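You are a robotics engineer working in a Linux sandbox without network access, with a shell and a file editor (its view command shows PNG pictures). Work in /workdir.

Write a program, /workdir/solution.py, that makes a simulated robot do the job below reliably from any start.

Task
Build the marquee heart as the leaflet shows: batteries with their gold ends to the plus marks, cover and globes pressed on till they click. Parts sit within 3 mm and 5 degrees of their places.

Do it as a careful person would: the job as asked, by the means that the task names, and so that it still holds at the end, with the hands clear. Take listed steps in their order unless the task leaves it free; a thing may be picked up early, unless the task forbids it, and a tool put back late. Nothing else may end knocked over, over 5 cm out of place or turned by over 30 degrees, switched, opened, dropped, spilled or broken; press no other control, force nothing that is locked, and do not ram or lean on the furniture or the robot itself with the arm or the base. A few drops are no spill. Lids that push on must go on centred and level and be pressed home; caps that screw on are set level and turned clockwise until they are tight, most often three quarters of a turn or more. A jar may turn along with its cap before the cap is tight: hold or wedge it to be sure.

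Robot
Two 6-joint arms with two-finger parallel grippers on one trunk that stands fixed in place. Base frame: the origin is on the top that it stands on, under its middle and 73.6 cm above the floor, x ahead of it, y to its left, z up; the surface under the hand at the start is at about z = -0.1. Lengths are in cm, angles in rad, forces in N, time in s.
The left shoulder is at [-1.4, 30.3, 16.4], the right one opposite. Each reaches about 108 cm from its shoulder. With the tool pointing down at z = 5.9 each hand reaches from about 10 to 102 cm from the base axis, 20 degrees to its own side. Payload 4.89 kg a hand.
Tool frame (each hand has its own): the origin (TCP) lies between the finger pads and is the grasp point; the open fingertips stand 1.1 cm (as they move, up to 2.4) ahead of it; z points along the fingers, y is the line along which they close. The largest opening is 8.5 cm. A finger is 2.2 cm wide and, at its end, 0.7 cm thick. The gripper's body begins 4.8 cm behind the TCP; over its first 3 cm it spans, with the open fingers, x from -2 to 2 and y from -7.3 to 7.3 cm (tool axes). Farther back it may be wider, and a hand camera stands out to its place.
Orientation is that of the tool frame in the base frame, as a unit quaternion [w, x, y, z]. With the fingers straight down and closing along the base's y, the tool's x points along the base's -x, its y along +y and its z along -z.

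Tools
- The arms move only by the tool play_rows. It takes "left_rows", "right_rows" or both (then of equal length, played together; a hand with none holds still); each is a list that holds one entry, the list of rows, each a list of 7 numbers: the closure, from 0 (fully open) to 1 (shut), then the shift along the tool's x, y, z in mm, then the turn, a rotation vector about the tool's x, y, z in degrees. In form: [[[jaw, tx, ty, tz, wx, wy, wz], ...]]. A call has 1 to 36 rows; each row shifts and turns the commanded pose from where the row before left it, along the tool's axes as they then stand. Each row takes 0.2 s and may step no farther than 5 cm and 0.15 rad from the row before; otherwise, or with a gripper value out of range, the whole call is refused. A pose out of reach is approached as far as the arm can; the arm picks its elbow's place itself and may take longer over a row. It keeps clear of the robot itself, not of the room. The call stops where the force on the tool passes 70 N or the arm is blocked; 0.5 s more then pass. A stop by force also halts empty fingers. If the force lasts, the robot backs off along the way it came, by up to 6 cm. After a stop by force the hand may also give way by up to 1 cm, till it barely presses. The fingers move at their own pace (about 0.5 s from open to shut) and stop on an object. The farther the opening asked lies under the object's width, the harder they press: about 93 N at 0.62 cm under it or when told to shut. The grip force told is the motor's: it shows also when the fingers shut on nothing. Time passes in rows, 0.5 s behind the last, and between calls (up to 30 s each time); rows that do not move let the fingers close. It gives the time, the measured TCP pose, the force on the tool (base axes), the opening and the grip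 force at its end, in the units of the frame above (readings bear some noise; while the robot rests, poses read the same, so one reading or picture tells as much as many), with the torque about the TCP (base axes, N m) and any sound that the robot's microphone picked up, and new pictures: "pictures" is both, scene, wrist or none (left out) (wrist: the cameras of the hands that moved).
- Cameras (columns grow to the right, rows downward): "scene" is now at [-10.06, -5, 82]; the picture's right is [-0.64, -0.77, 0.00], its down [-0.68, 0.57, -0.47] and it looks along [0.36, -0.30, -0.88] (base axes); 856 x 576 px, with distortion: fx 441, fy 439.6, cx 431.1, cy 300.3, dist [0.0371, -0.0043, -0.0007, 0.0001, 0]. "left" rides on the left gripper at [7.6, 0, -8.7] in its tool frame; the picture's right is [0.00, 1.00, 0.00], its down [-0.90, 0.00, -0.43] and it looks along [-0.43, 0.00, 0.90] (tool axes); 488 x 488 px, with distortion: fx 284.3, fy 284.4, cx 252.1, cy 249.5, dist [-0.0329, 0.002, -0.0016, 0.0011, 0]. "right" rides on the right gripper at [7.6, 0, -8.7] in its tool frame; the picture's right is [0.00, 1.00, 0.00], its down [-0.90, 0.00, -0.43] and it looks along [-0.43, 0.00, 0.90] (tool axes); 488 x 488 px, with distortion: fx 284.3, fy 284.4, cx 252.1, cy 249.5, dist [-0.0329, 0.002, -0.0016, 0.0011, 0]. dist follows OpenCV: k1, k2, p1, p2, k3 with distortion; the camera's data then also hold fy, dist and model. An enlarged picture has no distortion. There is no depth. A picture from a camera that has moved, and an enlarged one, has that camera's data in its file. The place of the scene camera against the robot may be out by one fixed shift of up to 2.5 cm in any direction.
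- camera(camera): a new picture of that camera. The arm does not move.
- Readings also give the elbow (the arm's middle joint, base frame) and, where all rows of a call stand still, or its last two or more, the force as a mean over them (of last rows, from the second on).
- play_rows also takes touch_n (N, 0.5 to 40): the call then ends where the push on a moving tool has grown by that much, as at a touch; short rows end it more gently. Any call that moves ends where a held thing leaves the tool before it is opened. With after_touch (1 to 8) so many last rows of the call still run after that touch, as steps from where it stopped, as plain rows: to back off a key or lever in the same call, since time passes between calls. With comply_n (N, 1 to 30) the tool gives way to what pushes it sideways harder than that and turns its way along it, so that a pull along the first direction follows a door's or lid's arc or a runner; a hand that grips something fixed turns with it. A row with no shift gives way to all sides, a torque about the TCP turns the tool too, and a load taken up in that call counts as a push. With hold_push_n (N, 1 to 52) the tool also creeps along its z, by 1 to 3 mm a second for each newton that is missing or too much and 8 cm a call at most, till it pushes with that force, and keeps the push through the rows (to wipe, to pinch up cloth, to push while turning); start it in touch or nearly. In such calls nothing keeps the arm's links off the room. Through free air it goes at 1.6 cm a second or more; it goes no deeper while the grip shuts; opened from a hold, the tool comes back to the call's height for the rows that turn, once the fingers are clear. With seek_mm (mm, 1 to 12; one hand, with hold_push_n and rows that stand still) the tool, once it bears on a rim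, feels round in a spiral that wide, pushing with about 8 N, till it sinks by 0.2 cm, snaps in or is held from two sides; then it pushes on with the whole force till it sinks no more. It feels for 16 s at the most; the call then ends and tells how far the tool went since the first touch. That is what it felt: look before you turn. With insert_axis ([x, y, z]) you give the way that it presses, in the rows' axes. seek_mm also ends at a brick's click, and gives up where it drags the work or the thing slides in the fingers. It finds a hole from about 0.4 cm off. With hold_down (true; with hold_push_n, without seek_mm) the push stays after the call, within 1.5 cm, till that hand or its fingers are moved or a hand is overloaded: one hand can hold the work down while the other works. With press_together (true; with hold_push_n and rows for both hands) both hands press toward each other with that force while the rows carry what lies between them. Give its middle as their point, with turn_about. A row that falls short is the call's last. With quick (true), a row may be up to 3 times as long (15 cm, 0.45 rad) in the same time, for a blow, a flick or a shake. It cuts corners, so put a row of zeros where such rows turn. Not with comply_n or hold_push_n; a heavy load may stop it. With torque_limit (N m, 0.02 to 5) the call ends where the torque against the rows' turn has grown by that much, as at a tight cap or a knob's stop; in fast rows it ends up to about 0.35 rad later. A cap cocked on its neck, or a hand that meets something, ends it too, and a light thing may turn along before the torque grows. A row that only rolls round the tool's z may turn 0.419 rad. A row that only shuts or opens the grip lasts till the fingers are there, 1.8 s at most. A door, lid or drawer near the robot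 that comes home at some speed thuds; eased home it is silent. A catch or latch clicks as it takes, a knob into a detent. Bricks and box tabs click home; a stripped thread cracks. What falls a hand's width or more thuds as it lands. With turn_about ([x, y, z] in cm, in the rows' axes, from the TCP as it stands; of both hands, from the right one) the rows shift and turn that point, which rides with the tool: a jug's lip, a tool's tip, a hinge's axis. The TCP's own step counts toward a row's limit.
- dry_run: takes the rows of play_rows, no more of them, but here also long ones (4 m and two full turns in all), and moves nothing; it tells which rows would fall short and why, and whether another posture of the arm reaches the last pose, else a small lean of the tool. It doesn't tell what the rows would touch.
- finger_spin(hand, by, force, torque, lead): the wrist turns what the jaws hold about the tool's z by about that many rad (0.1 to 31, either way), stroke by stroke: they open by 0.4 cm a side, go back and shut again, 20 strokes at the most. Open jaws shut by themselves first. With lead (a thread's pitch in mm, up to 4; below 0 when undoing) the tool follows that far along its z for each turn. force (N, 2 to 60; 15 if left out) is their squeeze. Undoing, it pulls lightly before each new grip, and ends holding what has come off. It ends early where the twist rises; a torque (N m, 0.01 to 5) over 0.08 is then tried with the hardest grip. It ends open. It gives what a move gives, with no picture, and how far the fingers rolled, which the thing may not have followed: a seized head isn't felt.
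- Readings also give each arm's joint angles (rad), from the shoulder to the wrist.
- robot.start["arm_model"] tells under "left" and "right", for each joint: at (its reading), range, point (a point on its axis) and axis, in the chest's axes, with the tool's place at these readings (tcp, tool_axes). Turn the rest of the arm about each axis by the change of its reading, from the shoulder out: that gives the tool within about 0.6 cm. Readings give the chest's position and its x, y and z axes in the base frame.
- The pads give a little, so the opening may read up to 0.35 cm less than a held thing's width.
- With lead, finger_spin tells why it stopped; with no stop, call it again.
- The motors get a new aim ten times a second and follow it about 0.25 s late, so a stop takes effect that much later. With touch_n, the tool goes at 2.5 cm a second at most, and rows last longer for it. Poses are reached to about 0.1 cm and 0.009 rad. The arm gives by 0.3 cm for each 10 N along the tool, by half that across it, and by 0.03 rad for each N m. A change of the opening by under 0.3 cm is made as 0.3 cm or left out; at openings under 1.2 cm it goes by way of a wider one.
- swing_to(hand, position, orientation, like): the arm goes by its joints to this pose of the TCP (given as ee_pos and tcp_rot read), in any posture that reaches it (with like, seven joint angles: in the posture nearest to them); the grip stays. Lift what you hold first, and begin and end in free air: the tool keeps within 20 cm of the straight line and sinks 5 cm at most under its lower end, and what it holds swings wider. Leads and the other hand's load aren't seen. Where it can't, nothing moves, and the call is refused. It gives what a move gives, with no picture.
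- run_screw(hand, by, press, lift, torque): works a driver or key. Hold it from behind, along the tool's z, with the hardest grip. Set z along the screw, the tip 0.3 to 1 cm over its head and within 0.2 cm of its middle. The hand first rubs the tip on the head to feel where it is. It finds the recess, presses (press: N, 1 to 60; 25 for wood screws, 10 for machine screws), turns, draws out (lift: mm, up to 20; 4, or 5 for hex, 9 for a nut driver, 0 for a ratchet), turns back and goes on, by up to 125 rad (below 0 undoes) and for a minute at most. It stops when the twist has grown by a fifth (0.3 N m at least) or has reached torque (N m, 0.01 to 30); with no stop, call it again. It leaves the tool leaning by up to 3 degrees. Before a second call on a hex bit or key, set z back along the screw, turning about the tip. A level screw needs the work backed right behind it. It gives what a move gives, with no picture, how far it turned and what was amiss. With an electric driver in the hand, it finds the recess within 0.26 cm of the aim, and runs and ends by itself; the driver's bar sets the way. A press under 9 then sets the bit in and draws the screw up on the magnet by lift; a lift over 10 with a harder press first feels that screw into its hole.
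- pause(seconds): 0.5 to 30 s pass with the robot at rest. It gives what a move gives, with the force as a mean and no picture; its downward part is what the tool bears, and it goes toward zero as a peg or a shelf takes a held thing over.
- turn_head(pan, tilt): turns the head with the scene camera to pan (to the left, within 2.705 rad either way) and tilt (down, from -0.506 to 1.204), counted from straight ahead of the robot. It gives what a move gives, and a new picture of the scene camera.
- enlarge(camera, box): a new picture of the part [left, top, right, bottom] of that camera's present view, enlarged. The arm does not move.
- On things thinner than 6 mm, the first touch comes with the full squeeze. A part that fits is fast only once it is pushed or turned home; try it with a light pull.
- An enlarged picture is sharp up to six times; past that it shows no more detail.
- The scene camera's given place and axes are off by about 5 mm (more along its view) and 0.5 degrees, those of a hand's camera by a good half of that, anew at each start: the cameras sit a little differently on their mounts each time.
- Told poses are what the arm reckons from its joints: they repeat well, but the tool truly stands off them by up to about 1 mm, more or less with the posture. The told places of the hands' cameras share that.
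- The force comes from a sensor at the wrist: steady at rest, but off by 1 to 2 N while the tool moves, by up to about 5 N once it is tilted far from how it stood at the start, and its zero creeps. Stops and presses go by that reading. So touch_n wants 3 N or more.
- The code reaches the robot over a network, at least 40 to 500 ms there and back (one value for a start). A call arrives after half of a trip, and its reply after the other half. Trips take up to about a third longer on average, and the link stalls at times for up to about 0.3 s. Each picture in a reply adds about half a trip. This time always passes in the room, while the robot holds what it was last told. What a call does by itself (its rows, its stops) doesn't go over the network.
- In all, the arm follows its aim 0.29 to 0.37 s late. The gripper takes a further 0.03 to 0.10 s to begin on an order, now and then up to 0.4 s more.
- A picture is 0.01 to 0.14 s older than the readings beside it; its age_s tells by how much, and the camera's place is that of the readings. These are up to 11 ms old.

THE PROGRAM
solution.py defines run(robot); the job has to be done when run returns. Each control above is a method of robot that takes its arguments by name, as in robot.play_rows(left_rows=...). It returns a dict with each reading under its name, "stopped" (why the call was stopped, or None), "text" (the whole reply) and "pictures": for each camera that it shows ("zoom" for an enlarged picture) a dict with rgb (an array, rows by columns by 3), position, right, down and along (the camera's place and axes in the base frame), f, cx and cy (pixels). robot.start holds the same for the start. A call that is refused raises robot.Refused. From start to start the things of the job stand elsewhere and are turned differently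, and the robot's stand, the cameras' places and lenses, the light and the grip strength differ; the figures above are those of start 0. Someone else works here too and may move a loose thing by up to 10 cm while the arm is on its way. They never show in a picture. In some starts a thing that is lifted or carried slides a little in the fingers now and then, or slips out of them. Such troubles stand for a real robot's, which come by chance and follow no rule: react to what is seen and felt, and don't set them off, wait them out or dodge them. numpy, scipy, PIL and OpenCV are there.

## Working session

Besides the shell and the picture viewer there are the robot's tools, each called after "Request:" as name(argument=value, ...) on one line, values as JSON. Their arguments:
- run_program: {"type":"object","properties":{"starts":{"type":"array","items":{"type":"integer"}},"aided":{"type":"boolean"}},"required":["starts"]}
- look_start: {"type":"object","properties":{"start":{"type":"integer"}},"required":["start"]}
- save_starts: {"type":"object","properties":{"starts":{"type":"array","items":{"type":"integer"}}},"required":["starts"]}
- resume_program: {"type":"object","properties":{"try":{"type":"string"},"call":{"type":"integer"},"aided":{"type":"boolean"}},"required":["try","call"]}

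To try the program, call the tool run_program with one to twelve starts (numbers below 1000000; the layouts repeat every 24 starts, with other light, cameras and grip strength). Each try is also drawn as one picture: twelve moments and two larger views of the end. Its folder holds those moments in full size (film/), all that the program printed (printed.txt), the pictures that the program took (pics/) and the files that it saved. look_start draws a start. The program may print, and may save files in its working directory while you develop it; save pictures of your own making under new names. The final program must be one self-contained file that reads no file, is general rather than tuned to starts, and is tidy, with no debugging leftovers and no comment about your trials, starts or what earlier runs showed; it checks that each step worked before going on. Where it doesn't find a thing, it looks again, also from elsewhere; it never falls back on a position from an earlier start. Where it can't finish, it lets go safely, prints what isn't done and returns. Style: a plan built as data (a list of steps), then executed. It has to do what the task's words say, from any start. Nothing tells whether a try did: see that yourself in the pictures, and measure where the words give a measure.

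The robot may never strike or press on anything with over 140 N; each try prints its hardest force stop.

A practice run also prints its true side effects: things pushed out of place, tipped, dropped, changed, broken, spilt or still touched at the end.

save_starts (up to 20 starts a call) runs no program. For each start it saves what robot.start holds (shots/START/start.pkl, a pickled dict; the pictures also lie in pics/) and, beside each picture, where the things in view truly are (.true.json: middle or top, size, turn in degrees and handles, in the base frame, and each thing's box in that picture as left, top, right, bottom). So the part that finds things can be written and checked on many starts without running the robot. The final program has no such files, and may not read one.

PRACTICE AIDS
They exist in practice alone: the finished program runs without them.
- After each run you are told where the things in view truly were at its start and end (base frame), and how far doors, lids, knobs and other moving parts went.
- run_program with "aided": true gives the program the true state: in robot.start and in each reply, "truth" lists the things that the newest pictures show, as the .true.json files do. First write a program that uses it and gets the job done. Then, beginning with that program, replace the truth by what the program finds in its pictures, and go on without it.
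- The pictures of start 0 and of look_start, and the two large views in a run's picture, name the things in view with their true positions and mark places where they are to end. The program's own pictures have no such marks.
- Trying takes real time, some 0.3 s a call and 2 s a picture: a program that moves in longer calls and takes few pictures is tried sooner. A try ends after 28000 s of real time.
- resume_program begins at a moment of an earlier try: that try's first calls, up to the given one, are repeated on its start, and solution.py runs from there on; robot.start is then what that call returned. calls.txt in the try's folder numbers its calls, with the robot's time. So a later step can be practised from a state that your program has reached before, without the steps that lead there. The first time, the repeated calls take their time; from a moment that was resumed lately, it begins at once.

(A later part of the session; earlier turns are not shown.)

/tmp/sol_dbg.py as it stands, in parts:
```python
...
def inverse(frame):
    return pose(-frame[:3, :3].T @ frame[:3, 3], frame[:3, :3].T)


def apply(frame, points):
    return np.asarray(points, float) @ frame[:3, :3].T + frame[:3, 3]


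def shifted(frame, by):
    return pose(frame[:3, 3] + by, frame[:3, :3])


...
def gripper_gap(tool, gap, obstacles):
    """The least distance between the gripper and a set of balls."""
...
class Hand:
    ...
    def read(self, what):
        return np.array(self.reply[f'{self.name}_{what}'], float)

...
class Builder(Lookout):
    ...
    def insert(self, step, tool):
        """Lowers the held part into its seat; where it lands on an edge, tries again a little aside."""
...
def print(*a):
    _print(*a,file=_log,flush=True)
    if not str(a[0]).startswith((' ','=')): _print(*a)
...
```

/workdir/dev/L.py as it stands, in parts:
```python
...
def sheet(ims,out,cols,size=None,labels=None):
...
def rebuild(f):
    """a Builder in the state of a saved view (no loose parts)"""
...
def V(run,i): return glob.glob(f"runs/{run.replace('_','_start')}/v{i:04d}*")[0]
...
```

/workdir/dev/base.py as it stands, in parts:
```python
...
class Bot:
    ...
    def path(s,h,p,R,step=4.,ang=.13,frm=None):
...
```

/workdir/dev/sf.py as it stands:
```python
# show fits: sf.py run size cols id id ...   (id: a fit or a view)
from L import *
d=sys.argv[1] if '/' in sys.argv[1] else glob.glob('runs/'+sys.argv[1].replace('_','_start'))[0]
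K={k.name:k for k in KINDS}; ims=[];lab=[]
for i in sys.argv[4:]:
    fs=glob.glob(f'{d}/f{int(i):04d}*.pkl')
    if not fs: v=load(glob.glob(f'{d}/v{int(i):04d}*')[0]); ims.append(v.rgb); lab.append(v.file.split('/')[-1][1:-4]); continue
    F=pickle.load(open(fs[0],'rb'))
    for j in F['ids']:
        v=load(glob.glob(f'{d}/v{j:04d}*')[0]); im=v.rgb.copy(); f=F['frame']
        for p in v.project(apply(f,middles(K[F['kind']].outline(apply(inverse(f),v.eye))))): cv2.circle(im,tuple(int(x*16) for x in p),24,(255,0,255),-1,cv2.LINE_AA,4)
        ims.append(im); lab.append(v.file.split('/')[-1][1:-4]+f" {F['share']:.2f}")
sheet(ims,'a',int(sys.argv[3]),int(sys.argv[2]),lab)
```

Request:
resume_program(try="024_start37", call=647)

```text
start 37: the program ran to its end; ended at 1065 s after 12 calls; force stops 0; side effects: none; picture: runs/025_start37/film.png
truly, at the start (base frame, cm): heart face middle [26.9, -19.6, 2.5], turned -129.0 degrees; battery middle [15.6, -66.9, 1.5], turned 141.0 degrees; battery middle [27.4, -63.6, 1.5], turned -171.0 degrees; battery cover middle [14.9, -82.1, 1.2], turned -29.0 degrees; bulb globe middle [23.9, -78.1, 1.8], turned -4.0 degrees; bulb globe middle [41.4, -67.2, 1.8], turned 149.0 degrees; bulb globe middle [45.0, -45.1, 1.8], turned -85.0 degrees; bulb globe middle [48.1, -81.9, 0.8], turned 81.0 degrees; bulb globe middle [28.5, -67.7, 1.8], turned 109.0 degrees; bulb globe middle [35.2, -72.9, 1.8], turned -39.0 degrees; bulb globe middle [42.2, -91.2, 1.8], turned -96.0 degrees; bulb globe middle [35.8, -96.3, 0.8], turned 28.0 degrees; bulb globe middle [25.3, -92.2, 0.9], turned -131.0 degrees; bulb globe middle [36.3, -66.2, 1.8], turned 81.0 degrees; blue shorts middle [13.6, 14.6, 3.0],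 its own corners (two of the hem, then the upper outer ends) [[9.2, 16.3, 0.0], [9.5, 3.5, 0.0], [20.4, 2.3, 0.5], [23.7, 15.1, 0.1]], the middle of its top edge [15.6, 6.7, 0.0], 19% lying open
truly, at the end (base frame, cm): heart face middle [30.7, -48.7, 6.0], turned -97.0 degrees; bulb globe middle [27.9, -44.3, 6.5], turned -6.0 degrees; bulb globe middle [32.3, -40.8, 6.8], turned -92.0 degrees; bulb globe middle [38.5, -54.3, 6.6], turned 27.0 degrees; bulb globe middle [27.0, -52.3, 6.1], turned 27.0 degrees; bulb globe middle [30.5, -56.7, 6.1], turned 59.0 degrees; bulb globe middle [37.6, -40.1, 7.1], turned -123.0 degrees; bulb globe middle [39.6, -44.9, 7.0], turned 73.0 degrees; bulb globe middle [36.2, -49.3, 6.7], turned -86.0 degrees; bulb globe middle [23.4, -47.8, 6.1], turned 18.0 degrees; heart shell middle [30.8, -48.5, 3.6], turned -96.0 degrees; project board middle [30.3, -48.7, 0.9], turned -94.0 degrees; marquee heart leaflet middle [57.9, -45.6, 13.1], turned -95.0 degrees; blue shorts middle [13.6, 14.6, 3.0], its own corners (two of the hem, then the upper outer ends) [[9.2, 16.3, 0.0], [9.5, 3.5, 0.0], [20.4, 2.3, 0.5], [23.7, 15.1, 0.1]], the middle of its top edge [15.6, 6.7, 0.0], 19% lying open
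start [0. 0. 0.] F [-1.5  0.9  0.4] M [-0.01 -0.09 -0.12] rot [0. 0. 0.] gap 2.13  
(0, 0, 0) [-0.1   0.03 -0.02] F [-4.8  1.8 -0.2] M [-0.07 -0.02 -0.18] rot [-0.24  0.17 -0.17] gap 2.59  
(0, 0, 0.4) [-0.16  0.06  0.18] F [-6.7 -0.5 -7.1] M [-0.12  0.12 -0.14] rot [-0.35  0.39 -0.1 ] gap 2.59  
(0, 0, 0.4) [-0.14  0.04  0.54] F [-6.5 -0.9 -7.7] M [-0.05  0.16 -0.12] rot [-0.25  0.47 -0.01] gap 2.59  
(0, 0, 0.4) [-0.18 -0.02  0.93] F [-6.3 -0.4 -7.6] M [-0.06  0.17 -0.09] rot [-0.25  0.47 -0.01] gap 2.59  
(0, 0, 0.4) [-0.05 -0.01  1.48] F [-3.3 -0.6 -4.5] M [ 0.04  0.06 -0.12] rot [-0.21  0.14 -0.02] gap 2.59  
(0, 0, 1.5) [0.04 0.07 3.05] F [-1.3  0.2 -1.8] M [ 0.09 -0.04 -0.11] rot [-0.16 -0.17 -0.1 ] gap 2.59  
(0, 0, 1.5) [0.03 0.04 4.6 ] F [-1.4  0.  -1.7] M [ 0.11 -0.06 -0.12] rot [-0.16 -0.17 -0.1 ] gap 2.59
```

```bash
cd /workdir && python3 -c "
import sys; sys.path.insert(0,'dev')
from L import *
sheet([cv2.imread(f)[...,::-1] for f in sorted(glob.glob('runs/025_start37/x*.png'))],'a',5,256)
B,v=rebuild(V('024_37',638)); b=B.bench
t=shifted(v.tool,-2*EZ)
for g in (2.13,2.53,2.63,3.3):
  print(g,[(round(float(gripper_gap(t,g,p.body)),2),apply(inverse(t),p.position)) for p in b.fitted.values() if gripper_gap(t,g,p.body)<1])
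"
```

```text
2.13 [(0.52, array([1.92, 8.47, 5.05]))]
2.53 [(0.52, array([1.92, 8.47, 5.05]))]
2.63 [(0.53, array([1.92, 8.47, 5.05]))]
3.3 [(0.58, array([1.92, 8.47, 5.05]))]
```

View /workdir/pics/a.png

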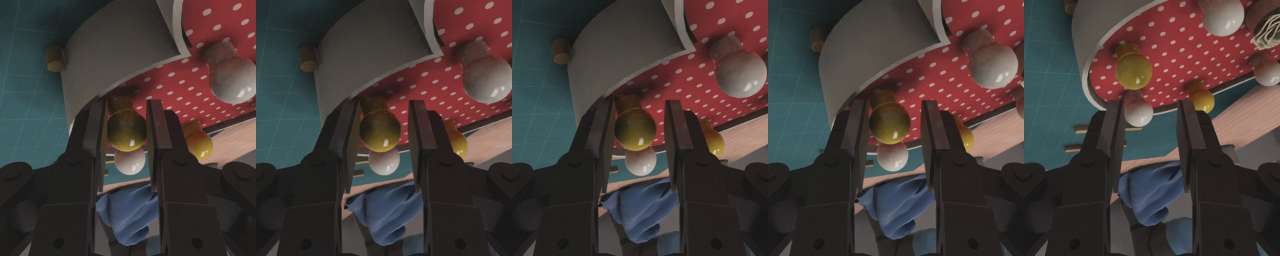

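```bash
cd /workdir && cp /tmp/sol_dbg.py solution.py; grep -n -B9 -A8 "STOP" runs/024_start38/log.txt | cut -c1-330; echo; awk '/== white globe 5/,/== yellow globe 1/' runs/024_start44/log.txt | cut -c1-230
```

```text
128-  435 study yellow globe 0.99 at [  0.63 -14.83   1.01] moved [0.   0.   0.01] 15.7deg tilt 90
129-  440 grip right yaw -40 lean 18 roll 0 w 2.15 open 2.65 cost 3.24
130-  441 pick yellow globe 1.00 at [  0.66 -14.83   1.02] moved [0.03 0.01 0.01] 0.5deg tilt 90
131-  446 check_grip yellow globe 0.86 at [-0.22  0.01  1.78] moved [-0.01  0.01 -0.  ] 0.8deg tilt 89
132-  446 SET DOWN
133-  455 study yellow globe 1.00 at [  7.93 -17.41   1.46] moved [-0.   -0.    0.01] 17.0deg tilt 0
134-  460 grip right yaw 108 lean 18 roll 0 w 2.10 open 3.30 cost 0.31
135-  461 pick yellow globe 1.00 at [  7.91 -17.42   1.46] moved [-0.02 -0.01 -0.  ] 0.0deg tilt 0
136-   [call 464 play_rows] ['stopped in row 1 (right hand): the force on the tool passed its limit at 70 N (the readings are from after the stop); the commanded pose is now the measured one']
137:  464 STOP from [ 39.82 -62.23   3.33] yaw 108 lean 18 roll -0 to [ 39.82 -62.23   3.33] yaw 108 lean 18 roll -0 1 now [ 39.79 -62.2    3.36] yaw 108 lean 18 roll 0 q [-0.79  0.1   2.58  2.96  1.72 -2.69] want [-0.8   0.1   2.58  2.96  1.71 -2.69] F [0.  0.6 0.1] gap 2.08 ["right joints allow a turn about the tool's z of: [5
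138-yellow globe 1: the right arm stopped short: stopped in row 1 (right hand): the force on the tool passed its limit at 70 N (the readings are from after the stop); the commanded pose is now the measured one
139-  472 study yellow globe 1.00 at [ -2.95 -28.13   1.05] moved [-0.01 -0.    0.03] 11.2deg tilt 90
140-  477 grip right yaw 118 lean 18 roll 0 w 2.10 open 3.30 cost 2.26
141-  478 pick yellow globe 0.85 at [ -2.95 -28.11   1.05] moved [-0.    0.02  0.  ] 2.1deg tilt 88
142-  483 check_grip yellow globe 0.79 at [-0.19  0.    1.81] moved [0.02 0.   0.02] 1.0deg tilt 87
143-  483 SET DOWN
144-  493 study yellow globe 0.97 at [ 7.95 20.05  0.97] moved [-0.   -0.    0.01] 3.6deg tilt 90
145-  498 grip right yaw 39 lean 50 roll 0 w 2.15 open 3.35 cost 1.79

== white globe 5 call 473 t 640 cpu 47
  476 study white globe 1.00 at [ 16.6  -35.91   0.18] moved [-0.   -0.    0.02] 6.6deg tilt 90
white globe 5: the right hand has no room to grip the white globe
  484 study white globe 1.00 at [ 16.59 -35.9    0.16] moved [-0.    0.    0.02] 23.8deg tilt 90
  488 grip right yaw -178 lean 50 roll 0 w 3.10 open 3.60 cost 6.02
  489 pick white globe 1.00 at [ 16.57 -35.85   0.16] moved [-0.03  0.05  0.  ] 1.3deg tilt 89
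white globe 5: the fingers met something beside the white globe
  497 study white globe 0.81 at [ 16.56 -35.89   0.14] moved [-0. -0.  0.] 26.1deg tilt 17
  497 study white globe 0.84 at [ 16.56 -35.89   0.15] moved [-0.   -0.    0.01] 8.7deg tilt 25
  501 grip right yaw -175 lean 18 roll 0 w 2.44 open 2.94 cost 3.78
  502 pick white globe 0.84 at [ 16.56 -35.9    0.17] moved [-0.   -0.01  0.02] 9.0deg tilt 17
  507 check_grip white globe 0.71 at [-0.34  0.29  2.04] moved [-0.05  0.29  0.03] 11.6deg tilt 24
  509 check_grip white globe 0.67 at [-0.35  0.29  2.03] moved [-0.    0.01 -0.01] 1.3deg tilt 1
  510 insert yaw -66 lean 18 roll 25 gap 2.59
    touch True [0.   0.   0.36]
    press 0.36 0.36/7N(1,1) 0.35/13N(2,3) 0.34/19N(2,2) 0.33/28N(4,2) 0.36/3N(1,3)
  522 inspect white globe 0.12 at [5.26 9.4  5.5 ] moved [0.07 0.05 0.07] 7.0deg tilt 7
  526 PRESS HOME
    press -1.00 -0.96/0N(1,0)
  535 inspect white globe 0.33 at [5.18 9.31 5.95] moved [-0.01 -0.04  0.52] 6.5deg tilt 7
  539 PRESS HOME
    press -1.00 -0.95/1N(1,1)
  548 inspect white globe 0.30 at [5.18 9.31 5.98] moved [-0.01 -0.04  0.55] 5.3deg tilt 5
white globe 5: the white globe has not taken its seat
  557 study white globe 0.31 at [5.22 9.27 5.93] moved [ 0.02 -0.03  0.03] 8.7deg tilt 100
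  557 study white globe 0.33 at [5.6  9.93 5.43] moved [ 0.38  0.66 -0.49] 102.9deg tilt 62
white globe 5: no white globe lies where one was seen
  565 study white globe 0.97 at [4.9  4.54 4.93] moved [-0.01 -0.    0.01] 6.9deg tilt 74
  569 grip right yaw -23 lean 35 roll 0 w 2.10 open 3.30 cost 0.68
  570 pick white globe 0.98 at [4.88 4.54 4.94] moved [-0.01  0.01  0.01] 0.3deg tilt 75
  575 check_grip white globe 0.97 at [-0.4   0.01  1.83] moved [ 0.01  0.01 -0.  ] 1.0deg tilt 76
  577 check_grip white globe 0.91 at [-0.4   0.02  1.83] moved [ 0.    0.01 -0.  ] 0.6deg tilt 1
  578 insert yaw 74 lean -41 roll 0 gap 2.08
    touch True [0.   0.   0.12]
   [call 583 play_rows] ['heard: snap']
    press 0.12 0.10/7N(1,2) 0.07/13N(2,2) -0.02/18N(4,2) -0.01/5N(2,2)
  589 inspect white globe 0.96 at [5.16 9.37 5.46] moved [-0.03  0.02  0.03] 0.3deg tilt 0
== yellow globe 1 call 594 t 800 cpu 73
```

```bash
cd /workdir && awk '/== yellow globe 3/,/== yellow globe 4/' runs/024_start44/log.txt | cut -c1-420 | head -24; for s in 44 43 31; do grep -m1 -B5 -A8 "left the tool" runs/024_start$s/log.txt | cut -c1-150 | grep -v "left the tool\|STOP"; echo; done
```

```text
== yellow globe 3 call 767 t 1060 cpu 101
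  770 study yellow globe 1.00 at [ -3.45 -31.12   1.08] moved [ 0.   -0.    0.02] 6.3deg tilt 90
  775 grip right yaw 146 lean 50 roll 0 w 2.10 open 3.30 cost 0.69
  776 pick yellow globe 1.00 at [ -3.48 -31.08   1.07] moved [-0.04  0.04 -0.  ] 0.4deg tilt 89
   [call 780 play_rows] ["right hand out of reach, approached as far as the arm can: row 3 (row 3: the arm would meet the robot's body; short by 0.8 cm and 0.0 rad)"]
  781 STOP from [ 34.51 -75.72   2.51] yaw 146 lean 50 roll -0 to [ 34.51 -75.72   7.01] yaw 146 lean 50 roll -0 3 now [ 34.47 -75.75   6.36] yaw 146 lean 50 roll 0 q [-1.58  0.41  2.79  3.78  0.87  2.37] want [-1.58  0.35  2.79  3.72  0.88  2.37] F [-0.5  1.2 -0.6] gap 2.05 ["right joints allow a turn about the tool's z of: [0.524, -5.411]"]
yellow globe 3: the right arm stopped short: out of reach
   [call 783 play_rows] ["right hand out of reach, approached as far as the arm can: row 1 (row 1: the arm would meet the robot's body; short by 2.3 cm and 0.0 rad)"]
  784 STOP from [ 34.47 -75.75   6.36] yaw 146 lean 50 roll 0 to [ 34.47 -75.75  10.93] yaw 146 lean 50 roll 0 2 now [ 34.47 -75.75   6.36] yaw 146 lean 50 roll 0 q [-1.58  0.41  2.79  3.78  0.87  2.37] want [-1.59  0.1   2.77  3.46  0.87  2.36] F [-0.4  1.1 -0.4] gap 2.05 ["right joints allow a turn about the tool's z of: [0.524, -5.411]"]
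freeing the hand: the right arm stopped short: out of reach
   [call 786 play_rows] ["right hand out of reach, approached as far as the arm can: row 1 (row 1: the arm would meet the robot's body; short by 2.3 cm and 0.0 rad)"]
  787 STOP from [ 34.47 -75.75   6.36] yaw 146 lean 50 roll 0 to [ 34.47 -75.75  10.93] yaw 146 lean 50 roll 0 2 now [ 34.47 -75.75   6.36] yaw 146 lean 50 roll 0 q [-1.58  0.41  2.79  3.78  0.87  2.37] want [-1.58  0.1   2.77  3.46  0.87  2.37] F [-0.4  1.2 -0.3] gap 2.05 ["right joints allow a turn about the tool's z of: [0.524, -5.411]"]
freeing the hand: the right arm stopped short: out of reach
   [call 789 play_rows] ["right hand out of reach, approached as far as the arm can: row 1 (row 1: the arm would meet the robot's body; short by 2.3 cm and 0.0 rad)"]
  790 STOP from [ 34.47 -75.75   6.36] yaw 146 lean 50 roll 0 to [ 34.47 -75.75  10.93] yaw 146 lean 50 roll 0 2 now [ 34.48 -75.75   6.36] yaw 146 lean 50 roll 0 q [-1.58  0.41  2.79  3.78  0.87  2.37] want [-1.59  0.1   2.77  3.46  0.87  2.36] F [-0.7  1.4 -0.6] gap 2.05 ["right joints allow a turn about the tool's z of: [0.524, -5.411]"]
freeing the hand: the right arm stopped short: out of reach
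  790 SET DOWN
  800 study yellow globe 1.00 at [ 11.75 -37.49   1.05] moved [ 0.   -0.01  0.01] 35.6deg tilt 89
  805 grip right yaw 77 lean 45 roll 0 w 2.15 open 3.35 cost 1.87
  806 pick yellow globe 1.00 at [ 11.71 -37.44   1.05] moved [-0.03  0.05  0.  ] 0.7deg tilt 89
  811 check_grip yellow globe 0.97 at [-0.49  0.02  1.82] moved [-0.01  0.02 -0.  ] 0.5deg tilt 88
  811 SET DOWN
  821 study yellow globe 1.00 at [ -3.32 -37.17   1.07] moved [-0.    0.    0.01] 5.5deg tilt 90
  825 grip right yaw -62 lean 50 roll 0 w 2.10 open 3.30 cost 0.69
  35 survey f[-5, 29] f[-7, 33]? w[12, -19] y[14, -8] w[16, -36]? y[11, -38] y[17, -40] y[11, -23] w[-4, -40] w[2, -45] c[-15, -32] b[-5, -18] b[-21, 
== battery 1 call 35 t 51 cpu 9
  38 study battery 0.94 at [ -5.32 -18.43   0.73] moved [-0.08 -0.23 -0.01] 0.4deg tilt 90
  42 grip right yaw 67 lean 35 roll 0 w 1.43 open 2.63 cost 1.42
  43 pick battery 0.94 at [ -5.33 -18.38   0.74] moved [-0.02  0.04  0.01] 0.1deg tilt 90
  53 study battery 0.47 at [ -5.3  -19.1    0.33] moved [-0.32  0.04 -0.41] 12.7deg tilt 80
  53 study battery 0.77 at [ -5.16 -18.85   0.67] moved [0.14 0.26 0.34] 10.4deg tilt 90
  58 grip right yaw 41 lean 35 roll 0 w 1.43 open 1.93 cost 2.27
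  59 pick battery 0.99 at [ -5.17 -18.82   0.67] moved [-0.    0.03  0.  ] 0.1deg tilt 90
  64 check_grip battery 0.94 at [-0.65  0.05  2.64] moved [-0.16  0.05  0.2 ] 7.5deg tilt 82
  64 SET DOWN

== battery 2 call 71 t 99 cpu 11
  74 study battery 0.32 at [ -7.02 -19.44   1.08] moved [-0.3   0.14  0.31] 15.5deg tilt 105
  74 study battery 0.81 at [ -7.43 -19.55   0.66] moved [-0.41 -0.11 -0.42] 16.2deg tilt 89
  78 grip right yaw -96 lean 17 roll 0 w 1.43 open 2.63 cost 1.41
  79 pick battery 0.71 at [ -7.42 -19.55   0.65] moved [ 0.01  0.   -0.01] 0.1deg tilt 89
  89 study battery 0.53 at [ -6.73 -19.55   0.84] moved [-0.02  0.03  0.07] 1.1deg tilt 90
  89 study battery 0.85 at [ -7.44 -19.53   0.68] moved [-0.71  0.02 -0.16] 0.6deg tilt 90
  93 grip right yaw -97 lean 45 roll 0 w 1.43 open 2.63 cost 1.20
  94 pick battery 0.90 at [ -7.42 -19.53   0.68] moved [ 0.01  0.   -0.  ] 0.2deg tilt 90
  99 check_grip battery 1.00 at [-0.49  0.    2.38] moved [-0.02  0.   -0.01] 0.1deg tilt 91
  102 check_grip battery 0.95 at [-0.49  0.01  2.37] moved [-0.    0.01 -0.  ] 0.2deg tilt 90

  67 inspect battery 0.69 at [-1.12  0.03  1.46] moved [ 0.03 -0.02  0.  ] 0.1deg tilt 90
== battery 2 call 71 t 97 cpu 13
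  74 study battery 0.89 at [-15.74 -10.79   0.67] moved [ 0.27 -0.05 -0.03] 2.6deg tilt 90
  78 grip right yaw 168 lean -35 roll 0 w 1.43 open 2.63 cost 0.61
  79 pick battery 0.87 at [-15.77 -10.79   0.72] moved [-0.03  0.    0.04] 0.0deg tilt 90
  89 study battery 0.87 at [-15.45 -11.01   0.68] moved [ 0.06  0.05 -0.03] 2.7deg tilt 89
  94 grip right yaw 170 lean -19 roll 0 w 1.43 open 2.63 cost 1.35
  95 pick battery 0.81 at [-15.49 -11.     0.67] moved [-0.04  0.01 -0.01] 0.4deg tilt 90
  100 check_grip battery 0.98 at [ 0.23 -0.    2.27] moved [ 0.03 -0.    0.07] 0.5deg tilt 90
  103 check_grip battery 0.82 at [0.24 0.   2.27] moved [0.   0.01 0.  ] 0.1deg tilt 90
  104 insert yaw -95 lean -19 roll -4 gap 1.43
```

```bash
cd /workdir && cat > dev/d.py <<'P'
import glob,re
rows=[]
for f in sorted(glob.glob('runs/01[3-9]*/log.txt')+glob.glob('runs/024*/log.txt')):
    L=open(f).read().split('\n')
    for i,l in enumerate(L):
        m=re.search(r'grip \w+ yaw \S+ lean (\S+) roll \S+ w (1.43|5.01) open (\S+) cost (\S+)',l)
        if m and i+2<len(L):
            nx=L[i+2]; c=re.search(r'check_grip battery (\S+) at (\[.*?\]) moved (\[.*?\]) (\S+)',nx)
            if abs(int(m.group(1)))>5 or float(m.group(4))>.05 or not c: rows.append((abs(int(m.group(1))),f[5:16],m.groups(),c.groups()[1:] if c else nx[:70]))
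for r in sorted(set(rows)): print(*r[1:])
P
python3 dev/d.py; python3 dev/sf.py 024_44 250 5 484 497 507 38 43 64
```

```text
014_start42 ('-0', '1.43', '2.63', '1.48') ('[-1.19  0.01  1.88]', '[ 0.01  0.01 -0.05]', '0.6deg')
015_start32 ('0', '1.43', '1.93', '1.35') ('[0.02 0.01 1.97]', '[0.02 0.01 0.02]', '0.1deg')
015_start33 ('-0', '1.43', '1.93', '0.13') ('[-0.05  0.01  1.96]', '[-0.05  0.01  0.04]', '0.4deg')
015_start40 ('0', '5.01', '6.21', '2.20') ('[0.03 0.03 1.66]', '[0.03 0.03 0.04]', '0.0deg')
018_start32 ('-0', '1.43', '2.63', '0.09') ('[-0.01  0.01  1.95]', '[-0.01  0.01 -0.  ]', '0.1deg')
018_start40 ('0', '5.01', '6.21', '2.40') ('[0.05 0.03 1.66]', '[0.05 0.03 0.05]', '0.1deg')
019_start38 ('0', '1.43', '2.63', '0.06') ('[-0.   -0.    1.93]', '[-0. -0. -0.]', '0.1deg')
014_start25 ('-1', '1.43', '1.93', '0.20') ('[-0.01 -0.05  2.03]', '[-0.01 -0.05 -0.03]', '0.9deg')
014_start30 ('-1', '1.43', '1.93', '0.23') ('[-0.02 -0.    2.06]', '[-0.02 -0.   -0.01]', '0.0deg')
015_start26 ('-1', '1.43', '2.63', '0.08') ('[ 0.   -0.    1.95]', '[ 0. -0.  0.]', '0.0deg')
015_start39 ('1', '1.43', '1.93', '0.19') ('[-0.03  0.    1.91]', '[-0.03  0.   -0.01]', '0.1deg')
018_start32 ('-1', '1.43', '2.63', '1.16') ('[-0.09  0.01  1.98]', '[-0.09  0.01  0.04]', '0.9deg')
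018_start40 ('-1', '1.43', '2.63', '0.21') ('[0.02 0.01 1.95]', '[0.02 0.01 0.01]', '0.1deg')
024_start38 ('-1', '1.43', '2.63', '0.95') ('[0.01 0.01 1.93]', '[0.01 0.01 0.  ]', '0.0deg')
024_start43 ('-1', '1.43', '2.63', '0.12') ('[-0.04  0.    1.9 ]', '[-0.04  0.   -0.02]', '0.1deg')
014_start25 ('15', '1.43', '2.63', '0.00') ('[-0.01 -0.03  1.97]', '[-0.01 -0.03  0.03]', '0.4deg')
014_start30 ('17', '1.43', '2.63', '0.31') battery 2: the battery is no longer where it was measured
015_start28 ('17', '1.43', '2.63', '0.31') ('[-0.27  0.02  2.2 ]', '[-0.06  0.02  0.01]', '0.6deg')
019_start43 ('17', '1.43', '2.63', '0.31') ('[-0.15 -0.03  2.2 ]', '[ 0.05 -0.03  0.  ]', '3.1deg')
024_start43 ('17', '1.43', '2.63', '1.41')    [call 83 play_rows] ['stopped in row 3 (right hand): the held thing
024_start45 ('17', '1.43', '2.63', '0.31') ('[-0.22  0.01  2.21]', '[-0.01  0.01 -0.  ]', '0.1deg')
013_start0/ ('-18', '1.43', '2.63', '2.06') ('[1.35 0.01 1.82]', '[0.01 0.01 0.  ]', '0.4deg')
014_start30 ('18', '1.43', '2.63', '0.31') ('[-0.23 -0.01  2.27]', '[ 0.01 -0.01  0.01]', '0.1deg')
014_start34 ('18', '1.43', '2.63', '0.31') ('[-0.21  0.01  2.21]', '[ 0.01  0.01 -0.  ]', '0.1deg')
015_start31 ('18', '1.43', '2.63', '0.31') ('[-0.21  0.01  2.23]', '[-0.    0.01  0.03]', '6.0deg')
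015_start32 ('18', '1.43', '2.63', '0.79') ('[-1.33  0.    1.84]', '[0.02 0.   0.01]', '0.0deg')
015_start40 ('-18', '1.43', '2.63', '0.38') ('[0.12 0.   2.18]', '[-0.09  0.   -0.01]', '0.5deg')
018_start31 ('18', '1.43', '2.63', '0.32') ('[-0.28  0.02  2.22]', '[-0.08  0.02  0.03]', '5.9deg')
019_start31 ('18', '1.43', '2.63', '0.31') ('[-0.2  -0.    2.21]', '[ 0.01 -0.    0.01]', '0.1deg')
019_start41 ('-18', '1.43', '2.63', '1.95') ('[-0.84  0.01  2.75]', '[0.06 0.01 0.08]', '1.5deg')
019_start43 ('18', '1.43', '2.63', '0.31') ('[-0.29 -0.01  2.33]', '[-0.07 -0.01  0.11]', '7.0deg')
019_start45 ('-18', '1.43', '1.93', '0.63') ('[0.19 0.02 2.18]', '[-0.01  0.02 -0.  ]', '0.2deg')
019_start47 ('18', '1.43', '2.63', '0.79') ('[-1.33  0.    1.84]', '[0.02 0.   0.01]', '0.0deg')
024_start36 ('-18', '1.43', '2.63', '0.44') ('[0.25 0.01 2.21]', '[0.04 0.01 0.03]', '0.1deg')
024_start41 ('-18', '1.43', '2.63', '0.36') ('[0.2  0.02 2.18]', '[-0.01  0.02  0.  ]', '0.2deg')
024_start41 ('-18', '1.43', '2.63', '1.89') ('[-0.92  0.02  2.73]', '[-0.03  0.02  0.03]', '2.0deg')
024_start47 ('-18', '1.43', '2.63', '0.57') ('[0.2  0.02 2.16]', '[ 0.    0.02 -0.  ]', '0.0deg')
013_start3/ ('-19', '1.43', '2.63', '0.31') ('[ 0.28 -0.    2.26]', '[ 0.07 -0.    0.05]', '1.1deg')
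015_start46 ('-19', '1.43', '2.63', '0.31') ('[0.16 0.   2.25]', '[-0.08  0.   -0.04]', '0.4deg')
018_start46 ('-19', '1.43', '2.63', '0.31') ('[ 0.2  -0.01  2.27]', '[-0.04 -0.01 -0.02]', '0.3deg')
024_start31 ('-19', '1.43', '2.63', '1.35') ('[ 0.23 -0.    2.27]', '[ 0.03 -0.    0.07]', '0.5deg')
024_start45 ('-19', '1.43', '1.93', '0.66') ('[0.21 0.02 2.2 ]', '[0.   0.02 0.01]', '0.2deg')
015_start58 ('-34', '1.43', '3.81', '2.53') ('[0.52 0.   2.3 ]', '[ 0.12 -0.01  0.01]', '1.2deg')
019_start44 ('35', '1.43', '2.63', '1.53') ('[-1.45  0.05  1.61]', '[-0.05  0.05 -0.03]', '1.0deg')
024_start31 ('-35', '1.43', '2.63', '0.61')    [call 83 play_rows] ['stopped in row 3 (right hand): the held thing
024_start44 ('35', '1.43', '1.93', '2.27') ('[-0.65  0.05  2.64]', '[-0.16  0.05  0.2 ]', '7.5deg')
024_start44 ('35', '1.43', '2.63', '1.42')    [call 47 play_rows] ['stopped in row 3 (right hand): the held thing
024_start37 ('-36', '1.43', '3.81', '3.04') ('[1.4  0.05 1.66]', '[0.03 0.03 0.07]', '4.6deg')
024_start44 ('36', '1.43', '2.63', '2.09') ('[0.6  0.04 3.03]', '[0.03 0.04 0.02]', '0.3deg')
015_start31 ('45', '1.43', '2.63', '0.79') ('[-0.44  0.01  2.4 ]', '[0.03 0.01 0.02]', '0.0deg')
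015_start32 ('45', '1.43', '1.93', '0.91') battery 2: the battery is no longer where it was measured
015_start32 ('45', '1.43', '1.93', '0.99') battery 2: the fingers met something beside the battery
018_start31 ('45', '1.43', '2.63', '0.79')    [call 85 play_rows] ['stopped in row 3 (right hand): the held thing
018_start31 ('45', '1.43', '2.63', '2.27') ('[-0.49  0.    2.37]', '[-0.02  0.   -0.01]', '0.1deg')
024_start43 ('45', '1.43', '2.63', '1.20') ('[-0.49  0.    2.38]', '[-0.02  0.   -0.01]', '0.1deg')
015_start39 ('46', '1.43', '2.63', '1.79') ('[-0.46  0.01  2.39]', '[0.01 0.01 0.  ]', '0.1deg')
```

View /workdir/pics/a.png

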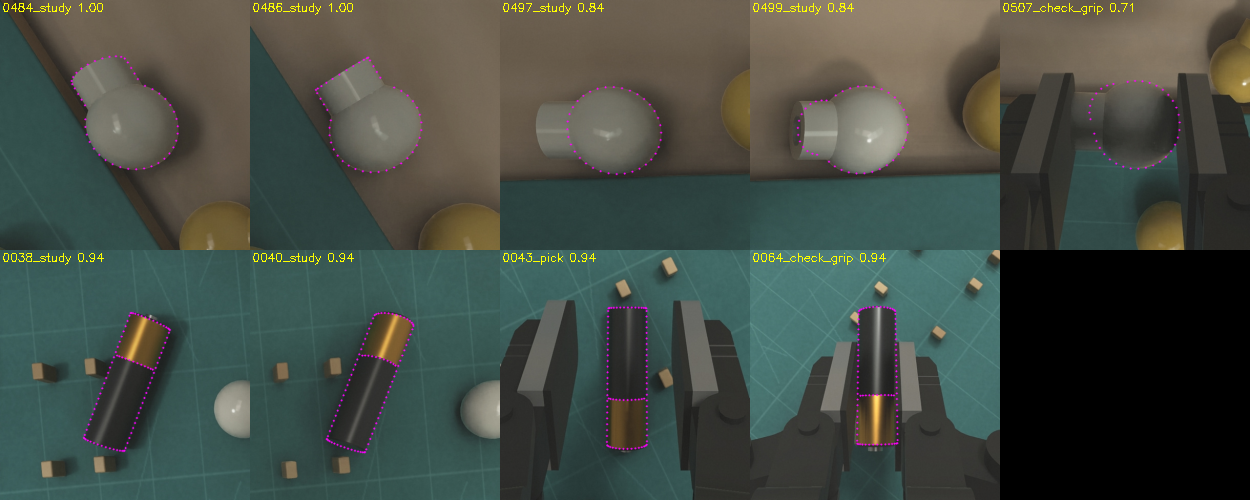

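```bash
cd /workdir && awk '/== battery 2/,0' runs/024_start47/log.txt | head -12 | cut -c1-200; grep -B3 -A4 "no room" runs/024_start43/log.txt | cut -c1-150; ls runs/024_start47 | grep "^v00[6-9]"; python3 dev/sf.py 024_47 400 3 $(ls runs/024_start47 | grep "^f00[6-9].*study" | head -1 | cut -c2-5 | awk '{print $1-1, $1+0}')
```

```text
== battery 2 call 71 t 88 cpu 10
  74 study battery 0.95 at [-18.28  -8.28  -0.25] moved [ 0.08 -0.17 -0.04] 2.9deg tilt 90
battery 2: the right hand has no room to grip the battery
  84 study battery 0.91 at [-18.28  -8.27  -0.26] moved [ 0.05 -0.14 -0.05] 2.9deg tilt 90
battery 2: the right hand has no room to grip the battery
  93 study battery 0.92 at [-18.27  -8.28  -0.25] moved [ 0.09 -0.27 -0.05] 3.0deg tilt 90
battery 2: the right hand has no room to grip the battery
  103 study battery 0.94 at [-18.28  -8.28  -0.25] moved [-0.1  -0.19 -0.05] 2.9deg tilt 90
battery 2: the right hand has no room to grip the battery
  112 study battery 0.97 at [-18.28  -8.28  -0.24] moved [ 0.09 -0.25 -0.03] 2.9deg tilt 90
battery 2: the right hand has no room to grip the battery
  138 survey f[-3, 29] w[6, -22] w[5, -23] b[3, -17]? b[-2, -2]? y[11, -40] w[2, -26] w[-2, -16] y[14, -11] y[17, -31] y[4, -16] w[4, -36] w[-4, -39] w[-4, -33] y[4, -46] c[-16, -34] b[-18, -11] leafl
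  328 inspect white globe 0.93 at [-3.99  4.02  5.41] moved [-0.02  0.01 -0.02] 0.5deg tilt 1
== white globe 3 call 332 t 443 cpu 29
  336 study white globe 0.87 at [ 17.77 -22.69   0.1 ] moved [ 0.  0. -0.] 0.0deg tilt 13
white globe 3: the right hand has no room to grip the white globe
  345 study white globe 0.37 at [  4.87 -43.08   0.03] moved [-0.05 -0.02 -0.03] 12.5deg tilt 57
  345 study white globe 0.94 at [  5.31 -43.38   0.2 ] moved [ 0.44 -0.3   0.17] 142.4deg tilt 90
  349 grip right yaw -95 lean 50 roll 0 w 3.36 open 4.56 cost 3.63
  350 pick white globe 1.00 at [  5.27 -43.4    0.2 ] moved [-0.04 -0.02  0.  ] 1.3deg tilt 89
v0067_inspect.pkl
v0068_inspect.pkl
v0070_inspect.pkl
v0071_inspect.pkl
v0073_study.pkl
v0074_study.pkl
v0077_study.pkl
v0083_study.pkl
v0084_study.pkl
v0087_study.pkl
v0092_study.pkl
v0093_study.pkl
v0096_study.pkl
```

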